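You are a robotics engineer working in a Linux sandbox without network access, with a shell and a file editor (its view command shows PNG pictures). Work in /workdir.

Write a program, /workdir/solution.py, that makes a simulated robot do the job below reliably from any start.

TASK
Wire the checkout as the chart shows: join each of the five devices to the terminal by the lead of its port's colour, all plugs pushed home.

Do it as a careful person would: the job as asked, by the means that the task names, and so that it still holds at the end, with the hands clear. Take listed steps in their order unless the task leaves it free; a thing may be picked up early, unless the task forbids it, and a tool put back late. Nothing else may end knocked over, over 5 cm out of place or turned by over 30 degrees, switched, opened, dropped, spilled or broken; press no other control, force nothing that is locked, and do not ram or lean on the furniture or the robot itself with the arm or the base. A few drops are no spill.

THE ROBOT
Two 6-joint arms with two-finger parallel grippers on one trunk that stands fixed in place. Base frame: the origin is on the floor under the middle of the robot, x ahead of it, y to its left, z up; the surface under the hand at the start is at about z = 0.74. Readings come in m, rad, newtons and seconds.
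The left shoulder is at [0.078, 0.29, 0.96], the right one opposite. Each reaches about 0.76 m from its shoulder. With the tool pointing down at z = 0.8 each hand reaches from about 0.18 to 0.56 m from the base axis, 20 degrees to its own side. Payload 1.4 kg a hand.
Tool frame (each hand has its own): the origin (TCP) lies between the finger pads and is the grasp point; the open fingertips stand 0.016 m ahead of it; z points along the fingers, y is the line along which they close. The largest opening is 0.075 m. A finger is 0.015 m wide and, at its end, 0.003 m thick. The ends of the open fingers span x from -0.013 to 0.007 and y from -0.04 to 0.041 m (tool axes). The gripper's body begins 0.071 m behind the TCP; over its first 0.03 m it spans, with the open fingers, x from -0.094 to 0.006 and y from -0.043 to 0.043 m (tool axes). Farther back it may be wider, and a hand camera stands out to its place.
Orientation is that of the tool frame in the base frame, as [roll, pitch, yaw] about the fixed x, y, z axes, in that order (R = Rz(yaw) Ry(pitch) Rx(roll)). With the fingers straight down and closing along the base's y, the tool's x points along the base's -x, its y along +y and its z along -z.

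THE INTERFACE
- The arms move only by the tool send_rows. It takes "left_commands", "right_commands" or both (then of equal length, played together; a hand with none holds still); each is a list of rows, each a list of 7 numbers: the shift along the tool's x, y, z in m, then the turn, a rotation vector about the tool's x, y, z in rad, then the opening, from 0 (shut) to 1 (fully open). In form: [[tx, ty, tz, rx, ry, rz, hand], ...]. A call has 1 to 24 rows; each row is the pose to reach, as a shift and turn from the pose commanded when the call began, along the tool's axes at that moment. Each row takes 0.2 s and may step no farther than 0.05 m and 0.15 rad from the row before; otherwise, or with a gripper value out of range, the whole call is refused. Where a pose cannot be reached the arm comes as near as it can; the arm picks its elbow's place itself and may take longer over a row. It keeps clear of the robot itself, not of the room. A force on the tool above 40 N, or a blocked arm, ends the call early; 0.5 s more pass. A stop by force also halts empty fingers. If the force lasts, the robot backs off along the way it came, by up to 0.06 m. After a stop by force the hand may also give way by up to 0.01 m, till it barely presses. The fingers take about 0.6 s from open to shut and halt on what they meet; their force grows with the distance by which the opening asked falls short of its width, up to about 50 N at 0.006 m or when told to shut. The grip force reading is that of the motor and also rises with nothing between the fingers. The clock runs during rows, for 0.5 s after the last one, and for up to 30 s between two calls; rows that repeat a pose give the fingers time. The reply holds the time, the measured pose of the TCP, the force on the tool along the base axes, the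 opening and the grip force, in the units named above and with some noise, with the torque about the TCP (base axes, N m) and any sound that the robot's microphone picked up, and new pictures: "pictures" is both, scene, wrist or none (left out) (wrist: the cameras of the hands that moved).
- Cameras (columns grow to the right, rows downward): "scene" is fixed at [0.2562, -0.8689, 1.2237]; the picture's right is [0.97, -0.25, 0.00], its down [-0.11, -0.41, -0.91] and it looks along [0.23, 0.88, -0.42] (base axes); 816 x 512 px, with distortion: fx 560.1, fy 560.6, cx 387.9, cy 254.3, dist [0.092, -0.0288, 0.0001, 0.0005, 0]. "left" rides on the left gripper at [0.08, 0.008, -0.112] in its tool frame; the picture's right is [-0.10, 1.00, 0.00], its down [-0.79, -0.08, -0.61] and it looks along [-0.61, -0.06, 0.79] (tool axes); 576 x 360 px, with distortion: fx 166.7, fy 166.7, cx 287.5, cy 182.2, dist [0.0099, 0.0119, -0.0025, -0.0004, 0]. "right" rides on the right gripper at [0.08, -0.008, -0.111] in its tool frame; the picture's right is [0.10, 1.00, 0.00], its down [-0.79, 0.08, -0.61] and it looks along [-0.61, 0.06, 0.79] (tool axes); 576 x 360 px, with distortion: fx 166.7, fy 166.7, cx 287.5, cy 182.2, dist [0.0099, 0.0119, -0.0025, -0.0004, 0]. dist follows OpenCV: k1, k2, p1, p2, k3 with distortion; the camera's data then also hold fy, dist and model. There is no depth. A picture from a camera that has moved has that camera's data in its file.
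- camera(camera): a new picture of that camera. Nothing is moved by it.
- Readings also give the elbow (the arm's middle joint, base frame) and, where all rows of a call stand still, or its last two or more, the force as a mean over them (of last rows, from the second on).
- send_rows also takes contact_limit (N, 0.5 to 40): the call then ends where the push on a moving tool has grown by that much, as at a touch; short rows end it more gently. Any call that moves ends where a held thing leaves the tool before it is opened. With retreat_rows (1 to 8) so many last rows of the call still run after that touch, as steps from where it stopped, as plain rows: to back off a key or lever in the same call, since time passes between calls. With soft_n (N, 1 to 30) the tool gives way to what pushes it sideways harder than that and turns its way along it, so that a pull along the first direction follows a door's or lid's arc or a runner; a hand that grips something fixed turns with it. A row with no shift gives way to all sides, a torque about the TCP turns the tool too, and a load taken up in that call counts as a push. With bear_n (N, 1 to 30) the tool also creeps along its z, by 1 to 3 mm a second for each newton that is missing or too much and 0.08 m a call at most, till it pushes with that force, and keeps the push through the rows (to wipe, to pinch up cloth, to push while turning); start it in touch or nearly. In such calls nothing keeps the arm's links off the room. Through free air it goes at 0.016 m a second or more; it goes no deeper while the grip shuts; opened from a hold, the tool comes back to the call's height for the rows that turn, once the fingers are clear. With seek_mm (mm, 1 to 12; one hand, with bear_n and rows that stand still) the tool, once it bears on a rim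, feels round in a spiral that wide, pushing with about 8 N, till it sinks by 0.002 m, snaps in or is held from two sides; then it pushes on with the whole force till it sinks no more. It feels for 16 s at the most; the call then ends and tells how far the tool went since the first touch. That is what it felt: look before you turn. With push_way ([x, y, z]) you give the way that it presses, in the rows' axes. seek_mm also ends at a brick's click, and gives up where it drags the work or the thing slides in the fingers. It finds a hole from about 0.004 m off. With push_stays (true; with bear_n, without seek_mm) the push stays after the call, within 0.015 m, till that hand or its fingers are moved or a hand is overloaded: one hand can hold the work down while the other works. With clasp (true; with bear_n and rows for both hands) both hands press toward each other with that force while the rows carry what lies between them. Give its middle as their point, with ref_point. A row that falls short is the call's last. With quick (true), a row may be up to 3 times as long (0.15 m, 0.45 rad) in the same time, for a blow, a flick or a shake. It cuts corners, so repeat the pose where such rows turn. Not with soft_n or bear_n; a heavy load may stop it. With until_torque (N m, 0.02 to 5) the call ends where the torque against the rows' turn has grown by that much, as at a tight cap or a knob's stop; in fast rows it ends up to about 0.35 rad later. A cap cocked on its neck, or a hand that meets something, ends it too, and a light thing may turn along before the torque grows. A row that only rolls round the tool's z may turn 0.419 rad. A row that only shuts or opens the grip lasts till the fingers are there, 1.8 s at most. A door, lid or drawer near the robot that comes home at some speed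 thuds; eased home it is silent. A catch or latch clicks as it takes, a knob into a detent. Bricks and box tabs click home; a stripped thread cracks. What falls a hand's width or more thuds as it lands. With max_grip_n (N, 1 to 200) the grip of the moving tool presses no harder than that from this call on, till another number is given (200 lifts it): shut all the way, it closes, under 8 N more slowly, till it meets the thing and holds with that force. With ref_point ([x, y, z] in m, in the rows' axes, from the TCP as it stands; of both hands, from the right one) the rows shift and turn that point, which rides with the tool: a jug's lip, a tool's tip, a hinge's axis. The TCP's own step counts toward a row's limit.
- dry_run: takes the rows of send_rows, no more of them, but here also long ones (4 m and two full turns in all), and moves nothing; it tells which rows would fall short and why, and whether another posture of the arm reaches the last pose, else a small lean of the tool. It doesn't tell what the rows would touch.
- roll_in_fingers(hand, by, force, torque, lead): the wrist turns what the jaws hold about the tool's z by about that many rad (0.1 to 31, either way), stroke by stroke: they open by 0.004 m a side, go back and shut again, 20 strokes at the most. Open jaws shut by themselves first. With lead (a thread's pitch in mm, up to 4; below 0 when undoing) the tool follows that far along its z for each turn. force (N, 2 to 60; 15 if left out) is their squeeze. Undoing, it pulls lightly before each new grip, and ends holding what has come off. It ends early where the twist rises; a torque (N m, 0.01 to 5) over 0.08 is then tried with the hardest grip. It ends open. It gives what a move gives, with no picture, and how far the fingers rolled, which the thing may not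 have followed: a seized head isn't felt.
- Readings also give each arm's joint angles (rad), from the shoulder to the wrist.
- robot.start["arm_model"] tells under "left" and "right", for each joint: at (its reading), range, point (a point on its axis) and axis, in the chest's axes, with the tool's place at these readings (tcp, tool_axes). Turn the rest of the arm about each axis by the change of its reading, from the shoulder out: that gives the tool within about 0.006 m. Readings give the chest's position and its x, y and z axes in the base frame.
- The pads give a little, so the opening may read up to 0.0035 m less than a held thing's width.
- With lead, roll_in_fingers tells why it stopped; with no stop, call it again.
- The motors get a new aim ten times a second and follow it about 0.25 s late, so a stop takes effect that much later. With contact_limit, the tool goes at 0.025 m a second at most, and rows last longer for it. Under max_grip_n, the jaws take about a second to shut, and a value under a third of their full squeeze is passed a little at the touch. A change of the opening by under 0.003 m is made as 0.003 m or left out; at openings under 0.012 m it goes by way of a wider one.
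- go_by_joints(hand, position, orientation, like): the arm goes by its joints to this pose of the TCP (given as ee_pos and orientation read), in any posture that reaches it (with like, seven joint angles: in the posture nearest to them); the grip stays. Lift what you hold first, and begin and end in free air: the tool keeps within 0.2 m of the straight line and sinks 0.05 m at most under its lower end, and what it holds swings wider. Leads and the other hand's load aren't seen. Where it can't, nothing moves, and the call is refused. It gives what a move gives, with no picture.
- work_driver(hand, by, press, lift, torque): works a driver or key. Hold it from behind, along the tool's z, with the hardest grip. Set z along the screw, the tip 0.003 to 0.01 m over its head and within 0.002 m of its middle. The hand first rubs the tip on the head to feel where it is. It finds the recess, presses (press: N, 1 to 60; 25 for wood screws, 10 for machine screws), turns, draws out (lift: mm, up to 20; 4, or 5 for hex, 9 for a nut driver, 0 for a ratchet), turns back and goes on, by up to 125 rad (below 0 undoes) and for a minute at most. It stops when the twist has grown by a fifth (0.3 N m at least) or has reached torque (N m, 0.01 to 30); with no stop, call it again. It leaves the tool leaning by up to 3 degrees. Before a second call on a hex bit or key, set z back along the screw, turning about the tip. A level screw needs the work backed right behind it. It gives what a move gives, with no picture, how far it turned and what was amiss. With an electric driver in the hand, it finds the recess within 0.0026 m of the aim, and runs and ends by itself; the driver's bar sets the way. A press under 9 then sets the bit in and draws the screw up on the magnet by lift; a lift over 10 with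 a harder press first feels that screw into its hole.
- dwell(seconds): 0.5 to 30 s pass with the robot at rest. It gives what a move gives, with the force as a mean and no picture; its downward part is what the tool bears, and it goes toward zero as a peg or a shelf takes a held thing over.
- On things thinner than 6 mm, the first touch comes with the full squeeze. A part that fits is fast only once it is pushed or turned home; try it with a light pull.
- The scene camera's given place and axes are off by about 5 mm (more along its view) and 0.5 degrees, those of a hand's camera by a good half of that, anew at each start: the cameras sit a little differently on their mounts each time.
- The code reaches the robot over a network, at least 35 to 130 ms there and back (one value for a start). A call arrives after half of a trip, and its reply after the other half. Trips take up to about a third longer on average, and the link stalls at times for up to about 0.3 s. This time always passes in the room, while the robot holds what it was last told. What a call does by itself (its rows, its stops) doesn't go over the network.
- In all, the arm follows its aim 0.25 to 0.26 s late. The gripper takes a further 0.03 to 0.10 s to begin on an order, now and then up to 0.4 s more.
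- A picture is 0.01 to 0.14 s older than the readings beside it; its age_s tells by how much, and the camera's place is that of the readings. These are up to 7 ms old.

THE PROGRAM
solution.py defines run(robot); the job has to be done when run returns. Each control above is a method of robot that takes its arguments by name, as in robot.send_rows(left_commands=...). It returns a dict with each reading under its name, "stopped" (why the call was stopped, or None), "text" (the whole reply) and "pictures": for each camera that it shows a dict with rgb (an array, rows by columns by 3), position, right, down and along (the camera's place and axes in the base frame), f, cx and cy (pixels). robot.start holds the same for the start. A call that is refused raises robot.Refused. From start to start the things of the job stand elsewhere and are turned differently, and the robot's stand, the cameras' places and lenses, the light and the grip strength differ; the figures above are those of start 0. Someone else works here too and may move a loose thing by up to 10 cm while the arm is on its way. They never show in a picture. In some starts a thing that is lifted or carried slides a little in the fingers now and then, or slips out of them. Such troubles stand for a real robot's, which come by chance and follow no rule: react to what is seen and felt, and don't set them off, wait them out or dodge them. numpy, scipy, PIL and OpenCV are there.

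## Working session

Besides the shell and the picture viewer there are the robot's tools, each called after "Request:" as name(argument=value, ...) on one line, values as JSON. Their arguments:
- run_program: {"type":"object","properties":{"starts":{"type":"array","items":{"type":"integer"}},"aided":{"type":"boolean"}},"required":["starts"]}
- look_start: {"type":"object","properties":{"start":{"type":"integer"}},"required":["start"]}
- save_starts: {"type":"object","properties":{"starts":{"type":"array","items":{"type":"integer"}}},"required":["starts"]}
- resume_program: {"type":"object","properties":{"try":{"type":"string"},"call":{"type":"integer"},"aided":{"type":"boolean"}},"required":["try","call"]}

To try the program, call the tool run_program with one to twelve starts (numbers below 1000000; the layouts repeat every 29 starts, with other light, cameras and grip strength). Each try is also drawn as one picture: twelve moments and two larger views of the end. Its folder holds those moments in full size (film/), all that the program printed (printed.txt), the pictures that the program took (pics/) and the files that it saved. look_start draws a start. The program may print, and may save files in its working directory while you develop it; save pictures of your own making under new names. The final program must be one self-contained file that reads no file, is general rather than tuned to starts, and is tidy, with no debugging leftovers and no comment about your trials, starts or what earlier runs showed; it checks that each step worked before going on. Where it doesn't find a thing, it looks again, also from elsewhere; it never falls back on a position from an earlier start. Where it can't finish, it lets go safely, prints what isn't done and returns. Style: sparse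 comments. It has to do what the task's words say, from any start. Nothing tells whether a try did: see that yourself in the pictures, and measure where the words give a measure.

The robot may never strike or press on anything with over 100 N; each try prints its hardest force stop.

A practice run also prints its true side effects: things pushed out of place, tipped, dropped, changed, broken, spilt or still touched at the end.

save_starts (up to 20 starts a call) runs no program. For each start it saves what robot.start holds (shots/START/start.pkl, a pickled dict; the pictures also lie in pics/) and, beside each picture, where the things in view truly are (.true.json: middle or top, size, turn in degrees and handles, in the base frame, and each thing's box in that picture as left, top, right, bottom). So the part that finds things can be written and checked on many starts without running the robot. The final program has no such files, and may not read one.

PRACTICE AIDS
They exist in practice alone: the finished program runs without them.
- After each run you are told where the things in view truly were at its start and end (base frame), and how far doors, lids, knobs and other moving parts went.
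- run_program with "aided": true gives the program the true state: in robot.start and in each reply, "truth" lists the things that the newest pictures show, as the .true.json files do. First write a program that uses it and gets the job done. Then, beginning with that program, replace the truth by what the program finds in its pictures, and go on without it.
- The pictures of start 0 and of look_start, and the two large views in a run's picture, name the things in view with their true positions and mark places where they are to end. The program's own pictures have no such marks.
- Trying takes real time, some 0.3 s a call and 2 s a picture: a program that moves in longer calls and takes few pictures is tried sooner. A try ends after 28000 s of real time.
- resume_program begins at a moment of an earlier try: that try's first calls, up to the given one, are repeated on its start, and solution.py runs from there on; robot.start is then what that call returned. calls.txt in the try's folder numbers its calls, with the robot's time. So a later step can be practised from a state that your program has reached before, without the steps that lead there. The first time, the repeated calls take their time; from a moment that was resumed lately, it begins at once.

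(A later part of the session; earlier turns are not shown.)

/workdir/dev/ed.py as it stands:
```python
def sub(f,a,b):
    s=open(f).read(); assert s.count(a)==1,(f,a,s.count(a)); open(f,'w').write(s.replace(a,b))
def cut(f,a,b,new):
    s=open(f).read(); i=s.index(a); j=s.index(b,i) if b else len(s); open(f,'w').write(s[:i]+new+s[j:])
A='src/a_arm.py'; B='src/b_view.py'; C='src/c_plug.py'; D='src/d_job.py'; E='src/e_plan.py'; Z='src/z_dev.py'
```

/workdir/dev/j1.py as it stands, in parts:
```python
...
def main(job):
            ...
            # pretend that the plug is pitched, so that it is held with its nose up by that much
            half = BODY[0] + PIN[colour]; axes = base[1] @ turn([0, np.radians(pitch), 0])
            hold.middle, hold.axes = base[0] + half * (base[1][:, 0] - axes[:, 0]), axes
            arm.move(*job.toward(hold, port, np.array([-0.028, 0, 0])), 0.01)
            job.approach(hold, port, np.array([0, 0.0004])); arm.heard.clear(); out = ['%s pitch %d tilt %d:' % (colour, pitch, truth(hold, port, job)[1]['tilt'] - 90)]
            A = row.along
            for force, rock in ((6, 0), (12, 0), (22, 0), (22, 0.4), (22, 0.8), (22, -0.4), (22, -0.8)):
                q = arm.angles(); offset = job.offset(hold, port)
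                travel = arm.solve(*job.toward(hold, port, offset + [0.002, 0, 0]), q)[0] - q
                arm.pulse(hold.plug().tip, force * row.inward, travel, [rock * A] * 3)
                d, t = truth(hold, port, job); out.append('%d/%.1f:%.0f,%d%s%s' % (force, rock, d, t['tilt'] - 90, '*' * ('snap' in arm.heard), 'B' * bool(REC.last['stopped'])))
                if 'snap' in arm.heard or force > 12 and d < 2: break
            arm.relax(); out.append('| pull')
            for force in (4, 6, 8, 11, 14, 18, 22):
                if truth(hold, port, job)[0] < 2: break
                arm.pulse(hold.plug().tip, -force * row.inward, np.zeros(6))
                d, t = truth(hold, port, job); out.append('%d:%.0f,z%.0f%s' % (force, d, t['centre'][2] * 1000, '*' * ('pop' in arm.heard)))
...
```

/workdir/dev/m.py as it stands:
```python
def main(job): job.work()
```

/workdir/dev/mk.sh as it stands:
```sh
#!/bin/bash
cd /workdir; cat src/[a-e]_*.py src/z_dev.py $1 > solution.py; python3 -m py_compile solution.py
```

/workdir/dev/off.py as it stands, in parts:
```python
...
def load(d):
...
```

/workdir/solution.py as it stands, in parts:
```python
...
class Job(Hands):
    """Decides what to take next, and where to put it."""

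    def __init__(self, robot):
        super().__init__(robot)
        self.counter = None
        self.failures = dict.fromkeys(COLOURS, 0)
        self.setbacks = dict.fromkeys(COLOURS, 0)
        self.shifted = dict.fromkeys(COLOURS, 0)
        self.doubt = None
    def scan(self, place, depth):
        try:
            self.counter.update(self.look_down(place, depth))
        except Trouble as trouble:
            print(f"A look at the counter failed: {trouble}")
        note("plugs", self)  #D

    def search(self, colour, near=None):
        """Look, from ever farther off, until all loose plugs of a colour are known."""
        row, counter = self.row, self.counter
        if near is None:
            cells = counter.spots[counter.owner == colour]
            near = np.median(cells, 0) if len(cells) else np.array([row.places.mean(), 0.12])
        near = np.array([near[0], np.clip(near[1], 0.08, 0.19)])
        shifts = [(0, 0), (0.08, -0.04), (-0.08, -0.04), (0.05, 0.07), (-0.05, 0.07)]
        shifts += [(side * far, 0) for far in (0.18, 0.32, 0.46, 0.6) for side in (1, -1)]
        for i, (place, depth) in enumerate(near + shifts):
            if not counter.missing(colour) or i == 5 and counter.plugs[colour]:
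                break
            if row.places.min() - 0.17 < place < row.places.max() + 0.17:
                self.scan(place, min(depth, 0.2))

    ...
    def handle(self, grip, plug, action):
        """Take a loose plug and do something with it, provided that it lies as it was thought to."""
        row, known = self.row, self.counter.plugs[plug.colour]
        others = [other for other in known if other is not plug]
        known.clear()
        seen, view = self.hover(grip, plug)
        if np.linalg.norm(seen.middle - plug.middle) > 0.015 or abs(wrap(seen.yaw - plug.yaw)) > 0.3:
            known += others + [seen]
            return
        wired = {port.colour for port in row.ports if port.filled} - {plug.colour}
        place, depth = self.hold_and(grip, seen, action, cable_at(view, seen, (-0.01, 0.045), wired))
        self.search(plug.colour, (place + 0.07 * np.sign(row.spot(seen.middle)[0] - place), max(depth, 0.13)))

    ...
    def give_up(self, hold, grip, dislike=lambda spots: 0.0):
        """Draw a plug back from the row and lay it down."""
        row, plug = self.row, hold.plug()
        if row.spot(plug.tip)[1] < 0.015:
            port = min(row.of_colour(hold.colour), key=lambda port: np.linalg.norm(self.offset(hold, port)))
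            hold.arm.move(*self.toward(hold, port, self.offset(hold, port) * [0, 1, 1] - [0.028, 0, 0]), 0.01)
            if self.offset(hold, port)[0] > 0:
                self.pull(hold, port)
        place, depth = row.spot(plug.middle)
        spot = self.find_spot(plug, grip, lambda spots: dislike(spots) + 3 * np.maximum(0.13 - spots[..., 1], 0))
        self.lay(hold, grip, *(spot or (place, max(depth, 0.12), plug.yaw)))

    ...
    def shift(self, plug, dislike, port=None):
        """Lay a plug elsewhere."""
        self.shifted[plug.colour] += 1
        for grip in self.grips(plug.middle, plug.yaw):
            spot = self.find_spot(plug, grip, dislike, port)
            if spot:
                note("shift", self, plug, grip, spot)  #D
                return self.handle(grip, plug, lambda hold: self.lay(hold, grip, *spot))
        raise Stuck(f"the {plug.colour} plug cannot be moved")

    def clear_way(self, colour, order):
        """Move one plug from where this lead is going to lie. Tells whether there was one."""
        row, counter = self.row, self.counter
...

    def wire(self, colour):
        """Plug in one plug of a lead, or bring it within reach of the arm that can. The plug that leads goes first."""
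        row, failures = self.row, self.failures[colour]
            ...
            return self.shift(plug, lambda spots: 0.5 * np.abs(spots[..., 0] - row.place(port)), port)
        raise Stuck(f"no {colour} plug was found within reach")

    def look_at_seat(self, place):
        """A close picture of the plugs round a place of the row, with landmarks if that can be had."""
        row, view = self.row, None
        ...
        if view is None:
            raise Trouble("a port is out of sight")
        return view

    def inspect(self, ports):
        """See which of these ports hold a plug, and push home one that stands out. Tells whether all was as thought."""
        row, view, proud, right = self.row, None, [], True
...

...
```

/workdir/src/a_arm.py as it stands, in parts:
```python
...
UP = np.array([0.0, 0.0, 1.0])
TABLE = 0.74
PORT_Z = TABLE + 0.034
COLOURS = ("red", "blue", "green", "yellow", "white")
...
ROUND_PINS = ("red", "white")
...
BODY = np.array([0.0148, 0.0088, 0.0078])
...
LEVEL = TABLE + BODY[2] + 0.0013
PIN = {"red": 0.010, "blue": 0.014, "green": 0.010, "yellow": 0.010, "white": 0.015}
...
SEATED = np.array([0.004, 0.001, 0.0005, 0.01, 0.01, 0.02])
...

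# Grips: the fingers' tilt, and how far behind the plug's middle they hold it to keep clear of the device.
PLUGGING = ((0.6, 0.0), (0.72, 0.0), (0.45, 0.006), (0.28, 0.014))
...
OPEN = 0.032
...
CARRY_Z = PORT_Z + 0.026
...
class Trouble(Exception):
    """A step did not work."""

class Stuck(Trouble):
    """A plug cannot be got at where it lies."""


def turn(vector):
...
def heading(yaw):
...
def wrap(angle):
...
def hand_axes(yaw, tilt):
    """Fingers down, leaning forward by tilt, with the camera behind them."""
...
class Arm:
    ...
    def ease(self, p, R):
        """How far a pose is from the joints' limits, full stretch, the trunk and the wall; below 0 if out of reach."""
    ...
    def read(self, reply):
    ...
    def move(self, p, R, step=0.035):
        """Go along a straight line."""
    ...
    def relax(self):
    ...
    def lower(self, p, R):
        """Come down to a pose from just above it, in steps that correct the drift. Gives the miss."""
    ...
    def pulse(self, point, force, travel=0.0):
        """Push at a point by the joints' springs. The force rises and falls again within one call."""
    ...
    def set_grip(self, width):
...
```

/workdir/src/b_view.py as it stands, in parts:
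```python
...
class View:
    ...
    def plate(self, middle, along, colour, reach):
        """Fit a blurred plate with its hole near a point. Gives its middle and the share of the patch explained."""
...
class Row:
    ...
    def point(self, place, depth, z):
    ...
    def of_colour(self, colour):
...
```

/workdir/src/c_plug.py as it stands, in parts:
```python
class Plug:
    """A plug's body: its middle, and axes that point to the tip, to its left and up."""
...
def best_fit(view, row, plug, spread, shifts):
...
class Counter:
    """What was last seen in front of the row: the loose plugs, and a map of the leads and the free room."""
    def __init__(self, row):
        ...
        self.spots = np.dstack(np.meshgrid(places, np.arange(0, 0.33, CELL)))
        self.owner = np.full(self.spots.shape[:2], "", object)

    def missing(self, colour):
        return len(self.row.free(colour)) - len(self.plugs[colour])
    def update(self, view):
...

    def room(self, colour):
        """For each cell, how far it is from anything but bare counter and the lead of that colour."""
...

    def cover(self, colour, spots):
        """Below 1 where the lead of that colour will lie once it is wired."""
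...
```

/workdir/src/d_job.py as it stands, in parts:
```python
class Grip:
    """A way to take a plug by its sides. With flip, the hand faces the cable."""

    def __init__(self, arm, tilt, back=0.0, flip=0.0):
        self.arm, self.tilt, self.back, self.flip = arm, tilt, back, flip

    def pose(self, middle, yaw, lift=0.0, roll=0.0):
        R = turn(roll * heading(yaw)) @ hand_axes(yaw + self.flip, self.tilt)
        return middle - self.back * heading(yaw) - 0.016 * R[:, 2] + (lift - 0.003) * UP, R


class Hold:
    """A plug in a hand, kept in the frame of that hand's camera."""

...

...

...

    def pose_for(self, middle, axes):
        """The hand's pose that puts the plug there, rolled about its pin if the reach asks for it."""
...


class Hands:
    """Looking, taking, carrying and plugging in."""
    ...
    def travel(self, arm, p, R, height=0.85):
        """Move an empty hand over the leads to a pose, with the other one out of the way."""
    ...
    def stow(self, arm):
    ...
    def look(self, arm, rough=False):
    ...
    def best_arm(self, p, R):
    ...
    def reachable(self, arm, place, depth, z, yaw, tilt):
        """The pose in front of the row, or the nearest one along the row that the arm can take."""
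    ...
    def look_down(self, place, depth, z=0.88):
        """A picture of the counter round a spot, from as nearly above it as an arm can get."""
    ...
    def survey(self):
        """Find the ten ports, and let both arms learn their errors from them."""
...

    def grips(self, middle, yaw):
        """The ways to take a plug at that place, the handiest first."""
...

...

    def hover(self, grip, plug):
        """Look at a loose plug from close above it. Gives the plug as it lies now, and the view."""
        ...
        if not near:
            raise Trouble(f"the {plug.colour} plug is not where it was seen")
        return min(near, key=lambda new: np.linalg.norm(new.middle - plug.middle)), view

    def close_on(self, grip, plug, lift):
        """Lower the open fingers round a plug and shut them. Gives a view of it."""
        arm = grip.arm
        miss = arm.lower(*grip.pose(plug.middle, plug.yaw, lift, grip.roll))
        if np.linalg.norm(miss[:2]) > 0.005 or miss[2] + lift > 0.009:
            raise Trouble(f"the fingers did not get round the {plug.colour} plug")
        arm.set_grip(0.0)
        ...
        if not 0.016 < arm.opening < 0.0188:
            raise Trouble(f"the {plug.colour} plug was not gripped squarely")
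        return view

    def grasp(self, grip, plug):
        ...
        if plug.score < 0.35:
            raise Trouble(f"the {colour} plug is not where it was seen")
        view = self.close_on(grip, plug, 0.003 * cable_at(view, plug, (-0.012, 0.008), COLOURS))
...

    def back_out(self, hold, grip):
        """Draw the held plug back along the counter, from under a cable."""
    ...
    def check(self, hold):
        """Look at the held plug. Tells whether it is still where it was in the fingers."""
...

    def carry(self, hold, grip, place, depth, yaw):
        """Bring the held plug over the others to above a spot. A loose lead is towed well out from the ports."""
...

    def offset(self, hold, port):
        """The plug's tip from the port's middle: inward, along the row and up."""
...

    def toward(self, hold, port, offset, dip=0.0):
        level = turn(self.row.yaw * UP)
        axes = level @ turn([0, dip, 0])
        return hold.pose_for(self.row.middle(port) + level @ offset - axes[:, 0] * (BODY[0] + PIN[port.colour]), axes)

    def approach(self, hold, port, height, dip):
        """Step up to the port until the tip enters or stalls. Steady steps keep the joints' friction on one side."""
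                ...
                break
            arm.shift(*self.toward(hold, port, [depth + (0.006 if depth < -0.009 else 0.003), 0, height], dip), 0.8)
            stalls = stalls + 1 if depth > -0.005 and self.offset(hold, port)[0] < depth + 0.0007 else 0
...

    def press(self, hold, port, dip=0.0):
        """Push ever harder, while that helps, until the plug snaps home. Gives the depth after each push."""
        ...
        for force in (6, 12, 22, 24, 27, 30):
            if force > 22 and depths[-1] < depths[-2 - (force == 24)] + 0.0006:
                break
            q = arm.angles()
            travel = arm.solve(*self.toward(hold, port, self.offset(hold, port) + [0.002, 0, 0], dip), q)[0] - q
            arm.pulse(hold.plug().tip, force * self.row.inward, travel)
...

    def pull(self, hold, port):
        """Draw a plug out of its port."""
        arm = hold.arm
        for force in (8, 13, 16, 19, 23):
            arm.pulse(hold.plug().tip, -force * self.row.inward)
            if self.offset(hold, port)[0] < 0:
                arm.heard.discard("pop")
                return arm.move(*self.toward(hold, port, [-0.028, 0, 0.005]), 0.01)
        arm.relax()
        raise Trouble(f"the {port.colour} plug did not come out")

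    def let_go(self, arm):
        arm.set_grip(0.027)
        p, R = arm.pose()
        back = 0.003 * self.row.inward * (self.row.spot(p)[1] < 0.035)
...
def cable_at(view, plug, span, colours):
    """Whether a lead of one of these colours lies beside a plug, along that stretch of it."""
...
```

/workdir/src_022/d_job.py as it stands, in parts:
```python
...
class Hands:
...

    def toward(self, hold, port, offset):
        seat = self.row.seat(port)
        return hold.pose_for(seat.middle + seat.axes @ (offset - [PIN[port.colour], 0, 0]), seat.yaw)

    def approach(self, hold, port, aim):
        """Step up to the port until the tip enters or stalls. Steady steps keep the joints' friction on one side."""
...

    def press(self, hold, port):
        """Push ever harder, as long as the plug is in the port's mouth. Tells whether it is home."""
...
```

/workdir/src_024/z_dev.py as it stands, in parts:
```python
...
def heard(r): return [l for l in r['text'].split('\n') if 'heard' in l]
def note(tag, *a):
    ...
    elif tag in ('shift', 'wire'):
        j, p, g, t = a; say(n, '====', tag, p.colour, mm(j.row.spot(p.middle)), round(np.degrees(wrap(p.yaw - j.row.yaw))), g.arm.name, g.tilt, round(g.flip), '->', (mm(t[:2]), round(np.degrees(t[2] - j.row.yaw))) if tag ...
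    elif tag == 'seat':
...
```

```bash
cd /workdir; cat > tmp/e.py <<'E'
exec(open('dev/ed.py').read())
cut(A,'# Grips: the fingers','OPEN = ','''# The fingers' tilt, and how far behind a plug's middle they hold it to keep clear of the device.
PLUGGING = (((0.6, 0.0), (0.72, 0.0)), ((0.45, 0.006),), ((0.28, 0.014),))
''')
sub(A,'''class Stuck(Trouble):
    """A plug cannot be got at where it lies."""
''','''class Missed(Trouble):
    """A plug was not got hold of."""


class Stuck(Missed):
    """A plug cannot be got at where it lies."""
''')
cut(D,'class Grip:','class Hold:','''class Grip:
    """A way to take a plug by its sides. With flip the hand faces the cable; roll is its lean at the port."""

    def __init__(self, arm, tilt, back=0.0, flip=0.0, roll=0.0):
        self.arm, self.tilt, self.back, self.flip, self.roll = arm, tilt, back, flip, roll

    def pose(self, middle, yaw, lift=0.0, rolled=False):
        R = turn(rolled * self.roll * heading(yaw)) @ hand_axes(yaw + self.flip, self.tilt)
        return middle - self.back * heading(yaw) - 0.016 * R[:, 2] + (lift - 0.003) * UP, R


''')
cut(D,'    def grips(','    def hover(','''    def choose(self, grips, middle, yaw):
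        """Those of the grips that can be taken on a plug at that place, the handy ones first."""
        grips = sorted((grip for grip in grips if self.fits(grip, middle, yaw)), key=lambda grip: (
            not self.fits(grip, middle, yaw, 0.06), abs(grip.flip) + abs(grip.tilt - 0.6),
            -grip.arm.ease(*grip.pose(middle, yaw))))
        return grips

    def grips(self, middle, yaw):
        return self.choose([Grip(arm, tilt, flip=flip) for flip in (0.0, np.pi) for tilt in (0.6, 0.72, 0.3, 0.0)
                            for arm in self.arms], middle, yaw)

    def pluggers(self, port):
        """The plainest grips that can put a plug into a port. A round pin may be rolled for more reach."""
        row, place = self.row, self.row.place(port)
        middles = [row.point(place, BODY[0] + out, PORT_Z) for out in (0.0, PIN[port.colour] + 0.03)]
        for ways in PLUGGING:
            for roll in (0.0, 0.25, 0.45) if port.colour in ROUND_PINS else (0.0,):
                grips = [Grip(arm, *way, roll=roll * np.sign(place - row.spot(arm.shoulder)[0]))
                         for way in ways for arm in self.arms]
                grips = [grip for grip in grips if all(
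                    grip.arm.ease(*grip.pose(middle, row.yaw, rolled=True)) > 0.02 for middle in middles)]
                if grips:
                    return grips
        return []

''')
sub(D,'''        grips = sorted((grip for grip in grips if self.fits(grip, middle, yaw)), key=lambda grip: (
            not self.fits(grip, middle, yaw, 0.06), abs(grip.flip) + abs(grip.tilt - 0.6),
            -grip.arm.ease(*grip.pose(middle, yaw))))
        return grips
''','''        return sorted((grip for grip in grips if self.fits(grip, middle, yaw)), key=lambda grip: (
            not self.fits(grip, middle, yaw, 0.06), grip.flip + abs(grip.tilt - 0.6),
            -grip.arm.ease(*grip.pose(middle, yaw))))
''')
sub(D,'''            raise Trouble(f"the {plug.colour} plug is not where it was seen")''','''            raise Missed(f"the {plug.colour} plug is not where it was seen")''')
sub(D,'''            raise Trouble(f"the {colour} plug is not where it was seen")''','''            raise Missed(f"the {colour} plug is not where it was seen")''')
sub(D,'raise Trouble(f"the fingers did not','raise Missed(f"the fingers did not')
sub(D,'raise Trouble(f"the {plug.colour} plug was not gripped','raise Missed(f"the {plug.colour} plug was not gripped')
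sub(D,'def close_on(self, grip, plug, lift):','def close_on(self, grip, plug, lift, rolled=False):')
sub(D,'arm.lower(*grip.pose(plug.middle, plug.yaw, lift, grip.roll))','arm.lower(*grip.pose(plug.middle, plug.yaw, lift, rolled))')
cut(D,'    def back_out(','    def back_out(','''    def grasp_seated(self, grip, plug):
        arm = grip.arm
        arm.grip = OPEN / 0.075
        self.travel(arm, *grip.pose(plug.middle, plug.yaw, 0.05, True), height=0.83)
        arm.move(*grip.pose(plug.middle, plug.yaw, 0.028, True))
        self.look(arm)
        view = self.close_on(grip, plug, 0.002, True)
        hold = Hold(view, Plug(plug.colour, plug.middle, plug.axes @ turn([grip.roll, 0, 0])))
        hold.roll = grip.roll
        return hold

''')
cut(D,'    def carry(','    def offset(','''    def carried(self, hold, stop):
        """The hand's pose with the plug above a spot, at a yaw."""
        return hold.pose_for(self.row.point(stop[0], stop[1], CARRY_Z), turn(stop[2] * UP))

    def carry(self, hold, place, depth, yaw):
        """Bring the held plug over the others to above a spot. A loose lead is towed well out from the ports."""
        row, plug = self.row, hold.plug()
        start, now = row.spot(plug.middle)
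        first, last = (start, max(now, 0.045), yaw + wrap(plug.yaw - yaw)), (place, depth, yaw)
        lanes = [np.linspace(first, last, 2)]
        if len(row.free(hold.colour)) == 2 and abs(place - start) > 0.15:
            lanes[:0] = [np.array([first, (start + share * (place - start), lane, yaw), (place, lane, yaw), last])
                         for lane in (0.19, 0.17, 0.15, 0.13, 0.11) for share in (0.2, 0.5)]
        lanes += [np.array([first, (start + share * (place - start), 0.05, yaw), last]) for share in (0.3, 0.6)]
        route = next((stops for stops in lanes if all(
            hold.arm.ease(*self.carried(hold, stop)) > 0
            for a, b in zip(stops, stops[1:]) for stop in np.linspace(a, b, 5)[1:])), (first, last))
        note("route", np.round(route, 3).tolist())  #D
        for stop in route:
            hold.arm.move(*self.carried(hold, stop), 0.02)

    def lay(self, hold, place, depth, yaw):
        hold.roll = 0.0
        self.carry(hold, place, depth, yaw)
        p, R = hold.pose_for(self.row.point(place, depth, LEVEL), turn(yaw * UP))
        hold.arm.move(p + 0.02 * UP, R, 0.012)
        hold.arm.lower(p, R)

    def insert(self, hold, grip, port, fussy):
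        row, arm = self.row, hold.arm
        place, depth = row.place(port), 0.03 + BODY[0] + PIN[port.colour]
        hold.roll = grip.roll
        self.carry(hold, place + 0.03 * np.sign(row.spot(arm.shoulder)[0] - place), depth, row.yaw)
        if not self.check(hold) and fussy:
            raise Trouble(f"the {hold.colour} plug is askew in the fingers")
        arm.move(*self.carried(hold, (place, depth, row.yaw)), 0.02)
        heights, height = [0.002, -0.002, 0.0], 0.0003
        for _ in range(4):
            arm.move(*self.toward(hold, port, [-0.028, 0, height]), 0.01)
            self.approach(hold, port, height)
            depths = self.press(hold, port)
            if port.filled:
                return
            plug, miss = hold.plug(), self.offset(hold, port)
            if len(depths) > 3:
                # Wedged: the pin is in the hole, but not in line with it.
                hold.axes = hold.axes @ turn([0, 0.05 if miss[2] > -0.0005 else -0.05, 0])
                hold.middle = hold.middle - hold.axes[:, 2] * (miss[2] + (hold.plug().tip - plug.tip)[2])
                height = 0.0003
            elif abs(depths[0] - 0.002) > 0.002:
                # The camera is least sure along its line of sight; a tip that met the face tells that error.
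                hold.middle = hold.middle * (1 - (depths[0] - 0.0015) / (hold.middle @ hold.axes[:, 0]))
            elif heights:
                height = heights.pop(0)
        raise Trouble(f"the {hold.colour} plug did not go in")

''')
sub(D,'''    def toward(self, hold, port, offset, dip=0.0):
        level = turn(self.row.yaw * UP)
        axes = level @ turn([0, dip, 0])
''','''    def toward(self, hold, port, offset):
        """The hand's pose that puts the tip at that offset, with the plug pointing down a little."""
        level = turn(self.row.yaw * UP)
        axes = level @ turn([0, 0.015, 0])
''')
sub(D,'def approach(self, hold, port, height, dip):','def approach(self, hold, port, height):')
sub(D,'0, height], dip), 0.8)','0, height]), 0.8)')
sub(D,'def press(self, hold, port, dip=0.0):','def press(self, hold, port):')
sub(D,'''            if force > 22 and depths[-1] < depths[-2 - (force == 24)] + 0.0006:
                break
''','''            if force > 22 and (depths[-1] < depths[0] + 0.0013 or depths[-1] < depths[-2] - 0.001 or arm.adrift == 2):
                break
''')
sub(D,'+ [0.002, 0, 0], dip), q)','+ [0.002, 0, 0]), q)')
cut(D,'    def let_go(','    def let_go(','''    def pinch(self, grip, spot, yaw, way):
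        """Pinch a cable that lies on the counter, and draw it that way."""
        arm, row = grip.arm, self.row
        arm.grip = OPEN / 0.075
        p, R = grip.pose(row.point(*spot, TABLE + 0.002), yaw)
        self.travel(arm, p + 0.03 * UP, R)
        try:
            arm.lower(p, R)
            arm.set_grip(0.0)
            arm.move(p + 0.008 * UP, R, 0.01)
            arm.move(*grip.pose(row.point(*spot + way, TABLE + 0.01), yaw), 0.012)
        finally:
            self.let_go(arm)

''')
# --- counter
sub(C,'''        self.owner = np.full(self.spots.shape[:2], "", object)
''','''        self.owner = np.full(self.spots.shape[:2], "", object)
        self.hints = dict.fromkeys(COLOURS, np.array([row.places.mean(), 0.12]))
''')
sub(C,'''    def room(self, colour):''','''    def forget(self, colour, hint):
        """The lead has been moved, to about there."""
        self.plugs[colour].clear()
        self.owner[self.owner == colour] = "free"
        self.hints[colour] = hint

    def whereabouts(self, colour):
        cells = self.spots[(self.owner == colour) & (self.spots[..., 1] > 0.04)]
        spot = np.median(cells, 0) if len(cells) > 25 else self.hints[colour]
        return np.array([spot[0], np.clip(spot[1], 0.08, 0.19)])

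    def strands(self, colour):
        """Spots and yaws where the bare cable lies in the open, the best ones to pinch first."""
        row, own, room = self.row, self.owner == colour, self.room(colour)
        cells, found = self.spots[own], []
        plugs = [row.spot(plug.middle) for plug in self.plugs[colour]]
        seats = [[row.place(port), 0] for port in row.of_colour(colour) if port.filled]
        for spot, free in zip(cells[::2], room[own][::2]):
            near = cells[np.linalg.norm(cells - spot, axis=1) < 0.014]
            if len(near) < 5 or spot[1] < 0.05 or free < 0.012:
                continue
            (across, along), axes = np.linalg.eigh(np.cov(near.T))
            to_plug = min((np.linalg.norm(spot - plug) for plug in plugs), default=0.1)
            to_seat = min((np.linalg.norm(spot - seat) for seat in seats), default=0.2)
            if across < 0.3 * along and to_plug > 0.03 and to_seat > 0.09:
                cost = to_plug - to_seat - 3 * min(free, 0.03) - spot[1]
                found.append((cost, near.mean(0), row.yaw + np.arctan2(axes[0, 1], -axes[1, 1])))
        return [strand[1:] for strand in sorted(found, key=lambda strand: strand[0])]

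    def room(self, colour):''')
E
python3 tmp/e.py; cat > src/e_plan.py <<'E'
class Job(Hands):
    """Decides what to take next, and where to put it."""

    def __init__(self, robot):
        super().__init__(robot)
        self.counter = None
        self.failures, self.misses, self.setbacks, self.shifted = (dict.fromkeys(COLOURS, 0) for _ in range(4))
        self.laid = {colour: [] for colour in COLOURS}
        self.doubtful = set()

    def scan(self, place, depth):
        try:
            self.counter.update(self.look_down(place, depth))
        except Trouble as trouble:
            print(f"A look at the counter failed: {trouble}")
        note("plugs", self)  #D

    def search(self, colour):
        """Look, from ever farther off, until all loose plugs of a colour are known."""
        row, counter, tried = self.row, self.counter, []
        near = [(0, 0), (0.08, -0.04), (-0.08, -0.04), (0.05, 0.07), (-0.05, 0.07)]
        far = [(side * far, 0) for far in (0.18, 0.32, 0.46, 0.6) for side in (1, -1)]
        while counter.missing(colour) and len(tried) < 14:
            spots = counter.whereabouts(colour) + (near if (counter.owner == colour).sum() > 150 else near + far)
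            spots = [spot for spot in np.minimum(spots, [row.places.max() + 0.16, 0.21])
                     if spot[0] > row.places.min() - 0.17 and all(np.linalg.norm(spot - old) > 0.045 for old in tried)]
            if not spots:
                return
            tried.append(spots[0])
            self.scan(*spots[0])

    def order(self):
        """The leads still to be wired: one that is begun, then those with a wide span and a short way."""
        row = self.row

        def rank(colour):
            first, last = map(row.place, row.of_colour(colour))
            places = [row.spot(plug.middle)[0] for plug in self.counter.plugs[colour]]
            way = abs(np.mean(places or self.counter.whereabouts(colour)[0]) - (first + last) / 2)
            return self.failures[colour] // 6, len(row.free(colour)), way - 0.3 * (last - first)

        return sorted((colour for colour in COLOURS if row.free(colour) and self.failures[colour] < 18), key=rank)

    def handle(self, grip, plug, action):
        """Take a loose plug and do something with it, provided that it lies as it was thought to."""
        row, known = self.row, self.counter.plugs[plug.colour]
        others = [other for other in known if other is not plug]
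        known.clear()
        seen, view = self.hover(grip, plug)
        if np.linalg.norm(seen.middle - plug.middle) > 0.015 or abs(wrap(seen.yaw - plug.yaw)) > 0.3:
            known += others + [seen]
            return
        wired = {port.colour for port in row.ports if port.filled} - {plug.colour}
        covered = cable_at(view, seen, (-0.01, 0.045), wired)

        def take():
            hold = self.grasp(grip, seen)
            self.misses[plug.colour] = 0
            if covered:
                note("covered")  #D
                self.back_out(hold, grip)
            return hold

        self.work_on(grip, seen, take, action)

    def work_on(self, grip, plug, take, action):
        """Take a plug, act and let go, whatever happens."""
        row, arm, hold = self.row, grip.arm, None
        try:
            hold = take()
            action(hold)
        except Trouble as trouble:
            note("trouble", trouble)  #D
            if hold and abs(arm.opening - hold.width) < 0.003:
                self.give_up(hold, grip)
            raise
        finally:
            place, depth = row.spot(arm.pose()[0])
            place += np.clip(row.spot(plug.middle)[0] - place, -0.07, 0.07)
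            self.counter.forget(plug.colour, np.array([place, max(depth, 0.13)]))
            self.let_go(arm)

    def give_up(self, hold, grip, dislike=lambda spots: 0.0):
        """Draw a plug back from the row and lay it down."""
        row, plug = self.row, hold.plug()
        if row.spot(plug.tip)[1] < 0.015:
            port = min(row.of_colour(hold.colour), key=lambda port: np.linalg.norm(self.offset(hold, port)))
            self.pull(hold, port)
        place, depth = row.spot(plug.middle)
        spot = self.find_spot(plug, grip, lambda spots: dislike(spots) + 3 * np.maximum(0.14 - spots[..., 1], 0))
        self.lay(hold, *(spot or (place, max(depth, 0.1), plug.yaw)))

    def find_spot(self, plug, grip, dislike, takers=None):
        """The cheapest spot to lay a plug on with this grip, from which one of the takers can take it again."""
        row, counter = self.row, self.counter
        spots, room = counter.spots[::4, ::4], counter.room(plug.colour)[::4, ::4]

        def beyond(spot, distance):
            return np.linalg.norm(spots - spot, axis=-1) - distance

        cost = beyond(row.spot(plug.middle), 0) + dislike(spots)
        cost += 8 * np.maximum(0.032 - room, 0) + 3 * np.maximum(spots[..., 1] - 0.17, 0) + 9 * (spots[..., 1] < 0.07)
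        cost += sum(5 * np.maximum(beyond([row.place(port), 0], 0.19), 0)
                    for port in row.of_colour(plug.colour) if port.filled)
        cost += sum(5 * np.maximum(-beyond(row.spot(other.middle), 0.06), 0)
                    for other in counter.plugs[plug.colour] if other is not plug)
        cost += sum(0.04 * (beyond(spot, 0.03) < 0) for spot in self.laid[plug.colour])
        options = sorted((cost[i, j] + 0.06 * abs(angle), *spots[i, j], row.yaw + angle)
                         for i, j in np.argwhere(cost < 2) for angle in (0.0, 0.5, -0.5, 1.0, -1.0)
                         if abs(wrap(row.yaw + angle - plug.yaw)) < 2)
        takers = takers or [Grip(arm, 0.6) for arm in self.arms]
        for _, place, depth, yaw in options[:1500]:
            middle = row.point(place, depth, LEVEL)
            if self.fits(grip, middle, yaw, 0.03) and any(
                    all(self.fits(taker, middle, yaw + twist, 0.06) for twist in (-0.35, 0.35)) for taker in takers):
                return place, depth, yaw
        return None

    def shift(self, plug, dislike, takers=None):
        """Lay a plug elsewhere."""
        self.shifted[plug.colour] += 1
        for grip in self.grips(plug.middle, plug.yaw)[:5]:
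            spot = self.find_spot(plug, grip, dislike, takers)
            if spot:
                note("shift", self, plug, grip, spot)  #D
                self.laid[plug.colour].append(spot[:2])
                return self.handle(grip, plug, lambda hold: self.lay(hold, *spot))
        raise Stuck(f"the {plug.colour} plug cannot be moved")

    def find_drag(self, colour):
        """A grip, spot, yaw and way for drawing a lead by its cable into the open and toward its ports."""
        row = self.row
        middle = np.mean([row.place(port) for port in row.of_colour(colour)])
        for spot, along in self.counter.strands(colour)[:40:2]:
            ways = np.array([[middle, 0.28] - spot, [middle - spot[0], 0.01], [0, 1]])
            for yaw in along + np.array([0.0, 0.5, -0.5]):
                for grip in self.grips(row.point(*spot, TABLE + 0.002), yaw):
                    for way in 0.08 * ways / np.linalg.norm(ways, axis=1, keepdims=True):
                        if self.fits(grip, row.point(*spot + way, TABLE + 0.01), yaw):
                            return grip, spot, yaw, way
        raise Trouble(f"the {colour} lead is out of reach")

    def drag(self, colour):
        self.scan(*self.find_drag(colour)[1])
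        grip, spot, yaw, way = self.find_drag(colour)
        note("==== drag", colour, grip.arm.name, grip.tilt, spot, round(yaw, 2), way)  #D
        self.counter.forget(colour, spot + way / 2)
        self.pinch(grip, spot, yaw, way)

    def clear_way(self, colour, order):
        """Move one plug from where this lead is going to lie. Tells whether there was one."""
        row, counter = self.row, self.counter
        blockers = [plug for other in order if other != colour and self.shifted[other] < 6
                    for plug in counter.plugs[other] if counter.cover(colour, row.spot(plug.middle)) < 1]
        if not blockers:
            return False
        plug = max(blockers, key=lambda plug: (bool(self.grips(plug.middle, plug.yaw)), row.spot(plug.middle)[1]))
        earlier = order[1:order.index(plug.colour)]
        try:
            self.shift(plug, lambda spots: 9.0 * (counter.cover(colour, spots) < 1.17)
                       + 0.08 * np.any([counter.cover(other, spots) < 1.17 for other in earlier], 0))
        except Trouble as trouble:
            note("TROUBLE", trouble)  #D
            self.count(plug.colour, trouble)
        return True

    def wire(self, colour):
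        """Plug in one plug of a lead, or bring it within reach of the arm that can. The plug that leads goes first."""
        row, failures = self.row, self.failures[colour]
        plugs = sorted(self.counter.plugs[colour], key=lambda plug: row.spot(plug.middle)[0])
        ports = row.free(colour)
        if not plugs:
            raise Stuck(f"no {colour} plug was found")
        if len(plugs) < len(ports):
            ports = [ports[int(row.spot(plugs[0].middle)[0] > self.counter.whereabouts(colour)[0])]]
        pairs = list(zip(plugs, ports))
        if (sum(row.place(port) - row.spot(plug.middle)[0] for plug, port in pairs) > 0) != (failures % 8 > 5):
            pairs.reverse()
        plug, port = pairs[0]
        takers = self.pluggers(port)
        if not takers:
            raise Trouble(f"a {colour} port is out of reach")
        for grip in self.choose(takers, plug.middle, plug.yaw) if abs(wrap(plug.yaw - row.yaw)) < 2 else ():
            note("wire", self, plug, grip, port)  #D
            return self.handle(grip, plug, lambda hold: self.insert(hold, grip, port, failures % 3 < 2))
        if len(pairs) == 1 or self.grips(plug.middle, plug.yaw):
            return self.shift(plug, lambda spots: 1.3 * np.maximum(np.abs(spots[..., 0] - row.place(port)) - 0.12, 0),
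                              takers)
        other = pairs[1][0]
        self.shift(other, lambda spots: 3 * np.maximum(row.spot(other.middle)[1] + 0.08 - spots[..., 1], 0))

    def look_at_seat(self, place):
        """A close picture of the plugs round a place of the row, with landmarks if that can be had."""
        row, view = self.row, None
        for tilt, depth, near in ((0.15, 0.03, 0.01), (0.4, 0.045, 0.01), (0.6, 0.06, 0.04), (0.6, 0.07, 0.3)):
            arm = self.best_arm(row.point(place, depth, 0.832), hand_axes(row.yaw, tilt))
            pose = self.reachable(arm, place, depth, 0.832, 0.0, tilt)
            if pose and abs(row.spot(pose[0])[0] - place) < near:
                arm.grip = 0.0
                self.travel(arm, *pose, height=0.832)
                view = self.look(arm)
                if len(view.marks) >= 2:
                    break
        if view is None:
            raise Trouble("a port is out of sight")
        return view

    def inspect(self, ports):
        """See which of these ports hold a plug, and push home one that stands out. Tells whether all was as thought."""
        row, view, proud, right = self.row, None, [], True
        way = -self.active.side
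        for port in sorted(ports, key=lambda port: way * row.place(port)):
            seat = row.seat(port)
            if view is None or abs((view.eye - seat.middle) @ row.along) > 0.06:
                view = self.look_at_seat(row.place(port) + 0.025 * way)
            fits = [best_fit(view, row, seat, SEATED, [(-out, 0, 0)]) for out in (0.0, 0.003, 0.006, 0.01)]
            out, plug = max((((seat.middle - plug.middle) @ row.inward, plug) for plug in fits),
                            key=lambda fit: fit[1].score - (fit[0] < -0.0012) - 5 * fit[0])
            note("seat", self, port, plug)  #D
            bare = view.plate(row.middle(port), row.along, port.colour, 0.003)[1]
            there = bare < 0.55 if port.filled else bare < 0.4 and plug.score > 0.35
            if there and port.pushes < 3 and (not port.filled or out > (0.0035 if port.pushes else 0.0015)):
                proud.append((port, Plug(port.colour, seat.middle - max(out, 0) * row.inward, seat.axes)))
            elif port.filled and not there:
                port.filled = right = False
                self.counter.forget(port.colour, np.array([row.place(port), 0.1]))
        for port, plug in proud:
            self.push_home(port, plug)
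        return right and not proud

    def work_on_seated(self, port, plug, action):
        takers = self.pluggers(port)
        if not takers:
            raise Trouble(f"a {port.colour} port is out of reach")
        grip = max(takers, key=lambda grip: grip.arm.ease(*grip.pose(plug.middle, plug.yaw, rolled=True)) - grip.tilt)
        note("wire", self, plug, grip, port)  #D
        self.work_on(grip, plug, lambda: self.grasp_seated(grip, plug), lambda hold: action(hold, grip))

    def push_home(self, port, plug):
        """Push on a plug that stands out. One that had not snapped in before and does not now is taken out."""
        latched = port.filled and not port.pushes
        port.pushes += 1

        def action(hold, grip):
            self.press(hold, port)
            port.filled |= latched
            if not port.filled:
                self.give_up(hold, grip)

        self.work_on_seated(port, plug, action)

    def tow_out(self, port):
        """Unplug a lead whose other plug cannot be brought to its port, and tow it into the open."""
        self.work_on_seated(port, self.row.seat(port), lambda hold, grip: self.give_up(
            hold, grip, lambda spots: 3 * np.maximum(0.19 - spots[..., 1], 0)))

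    def count(self, colour, trouble):
        """Keep track of what goes wrong with a lead."""
        self.failures[colour] += 1
        self.setbacks[colour] += 1
        self.misses[colour] += isinstance(trouble, Missed) + isinstance(trouble, Stuck)
        if isinstance(trouble, Stuck) and self.counter.missing(colour):
            self.doubtful.update(self.row.of_colour(colour))

    def step(self, order):
        """Do the next thing toward wiring the first of these leads."""
        row, colour = self.row, order[0]
        for other in order:
            if self.misses[other] > 1:
                self.misses[other] = 0
                self.search(other)
                return self.drag(other)
        for other in order:
            if other == colour or self.counter.missing(other) == 2 and self.failures[other] < 3:
                self.search(other)
        seated = [port for port in row.of_colour(colour) if port.filled]
        if seated and self.setbacks[colour] > 5:
            self.setbacks[colour] = 0
            self.tow_out(seated[0])
        elif seated or not self.clear_way(colour, order):
            self.wire(colour)

    def work(self):
        row = self.row
        self.survey()
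        self.counter = Counter(row)
        places = np.linspace(row.places.min() - 0.05, row.places.max() + 0.05, 5)
        for place in places if self.active.side < 0 else places[::-1]:
            self.scan(place, 0.15)
        for colour in COLOURS:
            self.search(colour)
        for _ in range(140):
            order = self.order()
            if sum(self.failures.values()) > 14: break  #D
            if not order or any("pop" in arm.heard for arm in self.arms):
                self.doubtful.update(port for port in row.ports if port.filled)
            try:
                if self.doubtful or not order:
                    ports, self.doubtful = self.doubtful, set()
                    for arm in self.arms:
                        arm.heard.clear()
                    if self.inspect(ports) and not order:
                        return
                else:
                    self.step(order)
            except Trouble as trouble:
                note("TROUBLE", trouble)  #D
                if order:
                    self.count(order[0], trouble)





E
cat > tmp/e.py <<'E'
exec(open('dev/ed.py').read())
cut(D,'    def pull(','    def pinch(','''    def pull(self, hold, port):
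        """Draw a plug back from its port, ever harder if it is caught."""
        arm = hold.arm
        for force in (6, 13, 16, 19, 23, 0):
            if self.offset(hold, port)[0] < 0:
                port.filled = False
                arm.heard.discard("pop")
                return arm.move(*self.toward(hold, port, self.offset(hold, port) * [0, 1, 1] - [0.028, 0, 0]), 0.01)
            if force:
                arm.pulse(hold.plug().tip, -force * self.row.inward)
        arm.relax()
        raise Trouble(f"the {port.colour} plug did not come out")

''')
sub(Z,"g.arm.name, g.tilt, round(g.flip),","g.arm.name, g.tilt, 'f'*round(g.flip/3)+'r'*round(abs(g.roll)*4),")
open('dev/m.py','w').write('''def main(job):
    job.work()
    for arm in job.arms: job.stow(arm)
''')
E
python3 tmp/e.py; dev/mk.sh dev/m.py; python3 - <<'E'
exec(open('/workdir/dev/off.py').read())
for k in (6,10,7,24):
    row=load(f'runs/024_start{k}'); h=Hands.__new__(Hands); h.row=row; h.arms=row.arms; t=time.time()
    print(k,[(p.colour[0],round(row.place(p)*1000),' '.join('%s%.2f%s'%(g.arm.name[0],g.tilt,'/%.2f'%g.roll if g.roll else '') for g in h.pluggers(p))) for p in sorted(row.ports,key=row.place)],round(time.time()-t,1))
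E
```

```text
6 [('w', -301, 'r0.60 r0.72'), ('y', -221, 'r0.60 r0.72'), ('g', -141, 'r0.60 r0.72'), ('w', -68, 'l0.60 r0.60 l0.72 r0.72'), ('g', -32, 'l0.60 r0.60 l0.72 r0.72'), ('y', 4, 'l0.60 r0.60 l0.72 r0.72'), ('b', 40, 'l0.60 r0.60 l0.72 r0.72'), ('r', 75, 'l0.60 r0.60 l0.72 r0.72'), ('r', 146, 'l0.60 l0.72'), ('b', 248, 'l0.60 l0.72')] 0.1
10 [('w', -208, 'r0.60 r0.72'), ('y', -128, 'l0.60 r0.60 l0.72 r0.72'), ('g', -48, 'l0.60 r0.60 l0.72 r0.72'), ('w', 26, 'l0.60 r0.60 l0.72 r0.72'), ('g', 61, 'l0.60 r0.60 l0.72 r0.72'), ('y', 97, 'l0.60 r0.60 l0.72 r0.72'), ('b', 134, 'l0.60 l0.72 r0.72'), ('r', 169, 'l0.60 l0.72'), ('r', 240, 'l0.60 l0.72'), ('b', 342, 'l0.60 l0.72')] 0.1
7 [('w', -351, 'l0.60/-0.25 l0.72/-0.25'), ('y', -271, 'l0.60 l0.72'), ('g', -191, 'l0.60 l0.72'), ('w', -118, 'l0.60 l0.72'), ('g', -82, 'l0.60 l0.72'), ('y', -46, 'l0.60 l0.72'), ('b', -10, 'l0.60 l0.72'), ('r', 26, 'l0.60 l0.72'), ('r', 97, 'l0.60 l0.72'), ('b', 199, '')] 0.1
24 [('w', -366, 'l0.60/-0.25 l0.72/-0.25'), ('y', -286, 'l0.60 l0.72'), ('g', -206, 'l0.60 l0.72'), ('w', -133, 'l0.60 l0.72'), ('g', -96, 'l0.60 l0.72'), ('y', -60, 'l0.60 l0.72'), ('b', -25, 'l0.60 l0.72'), ('r', 11, 'l0.60 l0.72'), ('r', 82, 'l0.28'), ('b', 184, '')] 0.2
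```

```bash
cd /workdir; ls; ls src dev runs | head -150; wc -l src/*.py
```

```text
__pycache__
dev
pics
runs
shots
solution.py
src
src_022
src_024
src_old
start0
tmp
dev:
ba0.py
ba1.py
base.py
c1.py
c2.py
c3.py
c4.py
c5.py
e1.py
e2.py
ed.py
ev.sh
f1.py
g0.py
g1.py
g2.py
g3.py
g4.py
g5.py
g6.py
h1.py
h2.py
i1.py
i2.py
i3.py
i4.py
i5.py
j1.py
k1.py
l1.py
lay.py
m.py
mk.sh
off.py
p1.py
plot.py
reach.py
s1.py
sheet.py
t1.py
t2.py
t3.py
t4.py
t5.py
t6.py
u1.py
u2.py
u3.py
u4.py
u5.py
v1.py
v2.py
vis0.py
w1.py
w2.py
w3.py
w4.py
x1.py
x2.py
x3.py
x4.py
x5.py
x6.py

runs:
002_start1
004_start0
005_start0
005_start4
006_start0
007_start0
008_start0
008_start5
009_start0
010_start0
011_start0
012_start0
013_start0
014_start0
015_start0
016_start25
017_start0
018_start0
019_start0
020_start0
020_start4
021_start0
021_start1
021_start4
022_start1
022_start10
022_start2
022_start3
022_start5
022_start6
022_start8
022_start9
023_start0
024_start10
024_start11
024_start12
024_start13
024_start14
024_start24
024_start6
024_start7
024_start8
024_start9
025_start7

src:
a_arm.py
b_view.py
c_plug.py
d_job.py
e_plan.py
z_dev.py
  289 src/a_arm.py
  333 src/b_view.py
  194 src/c_plug.py
  403 src/d_job.py
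  314 src/e_plan.py
   58 src/z_dev.py
 1591 total
```

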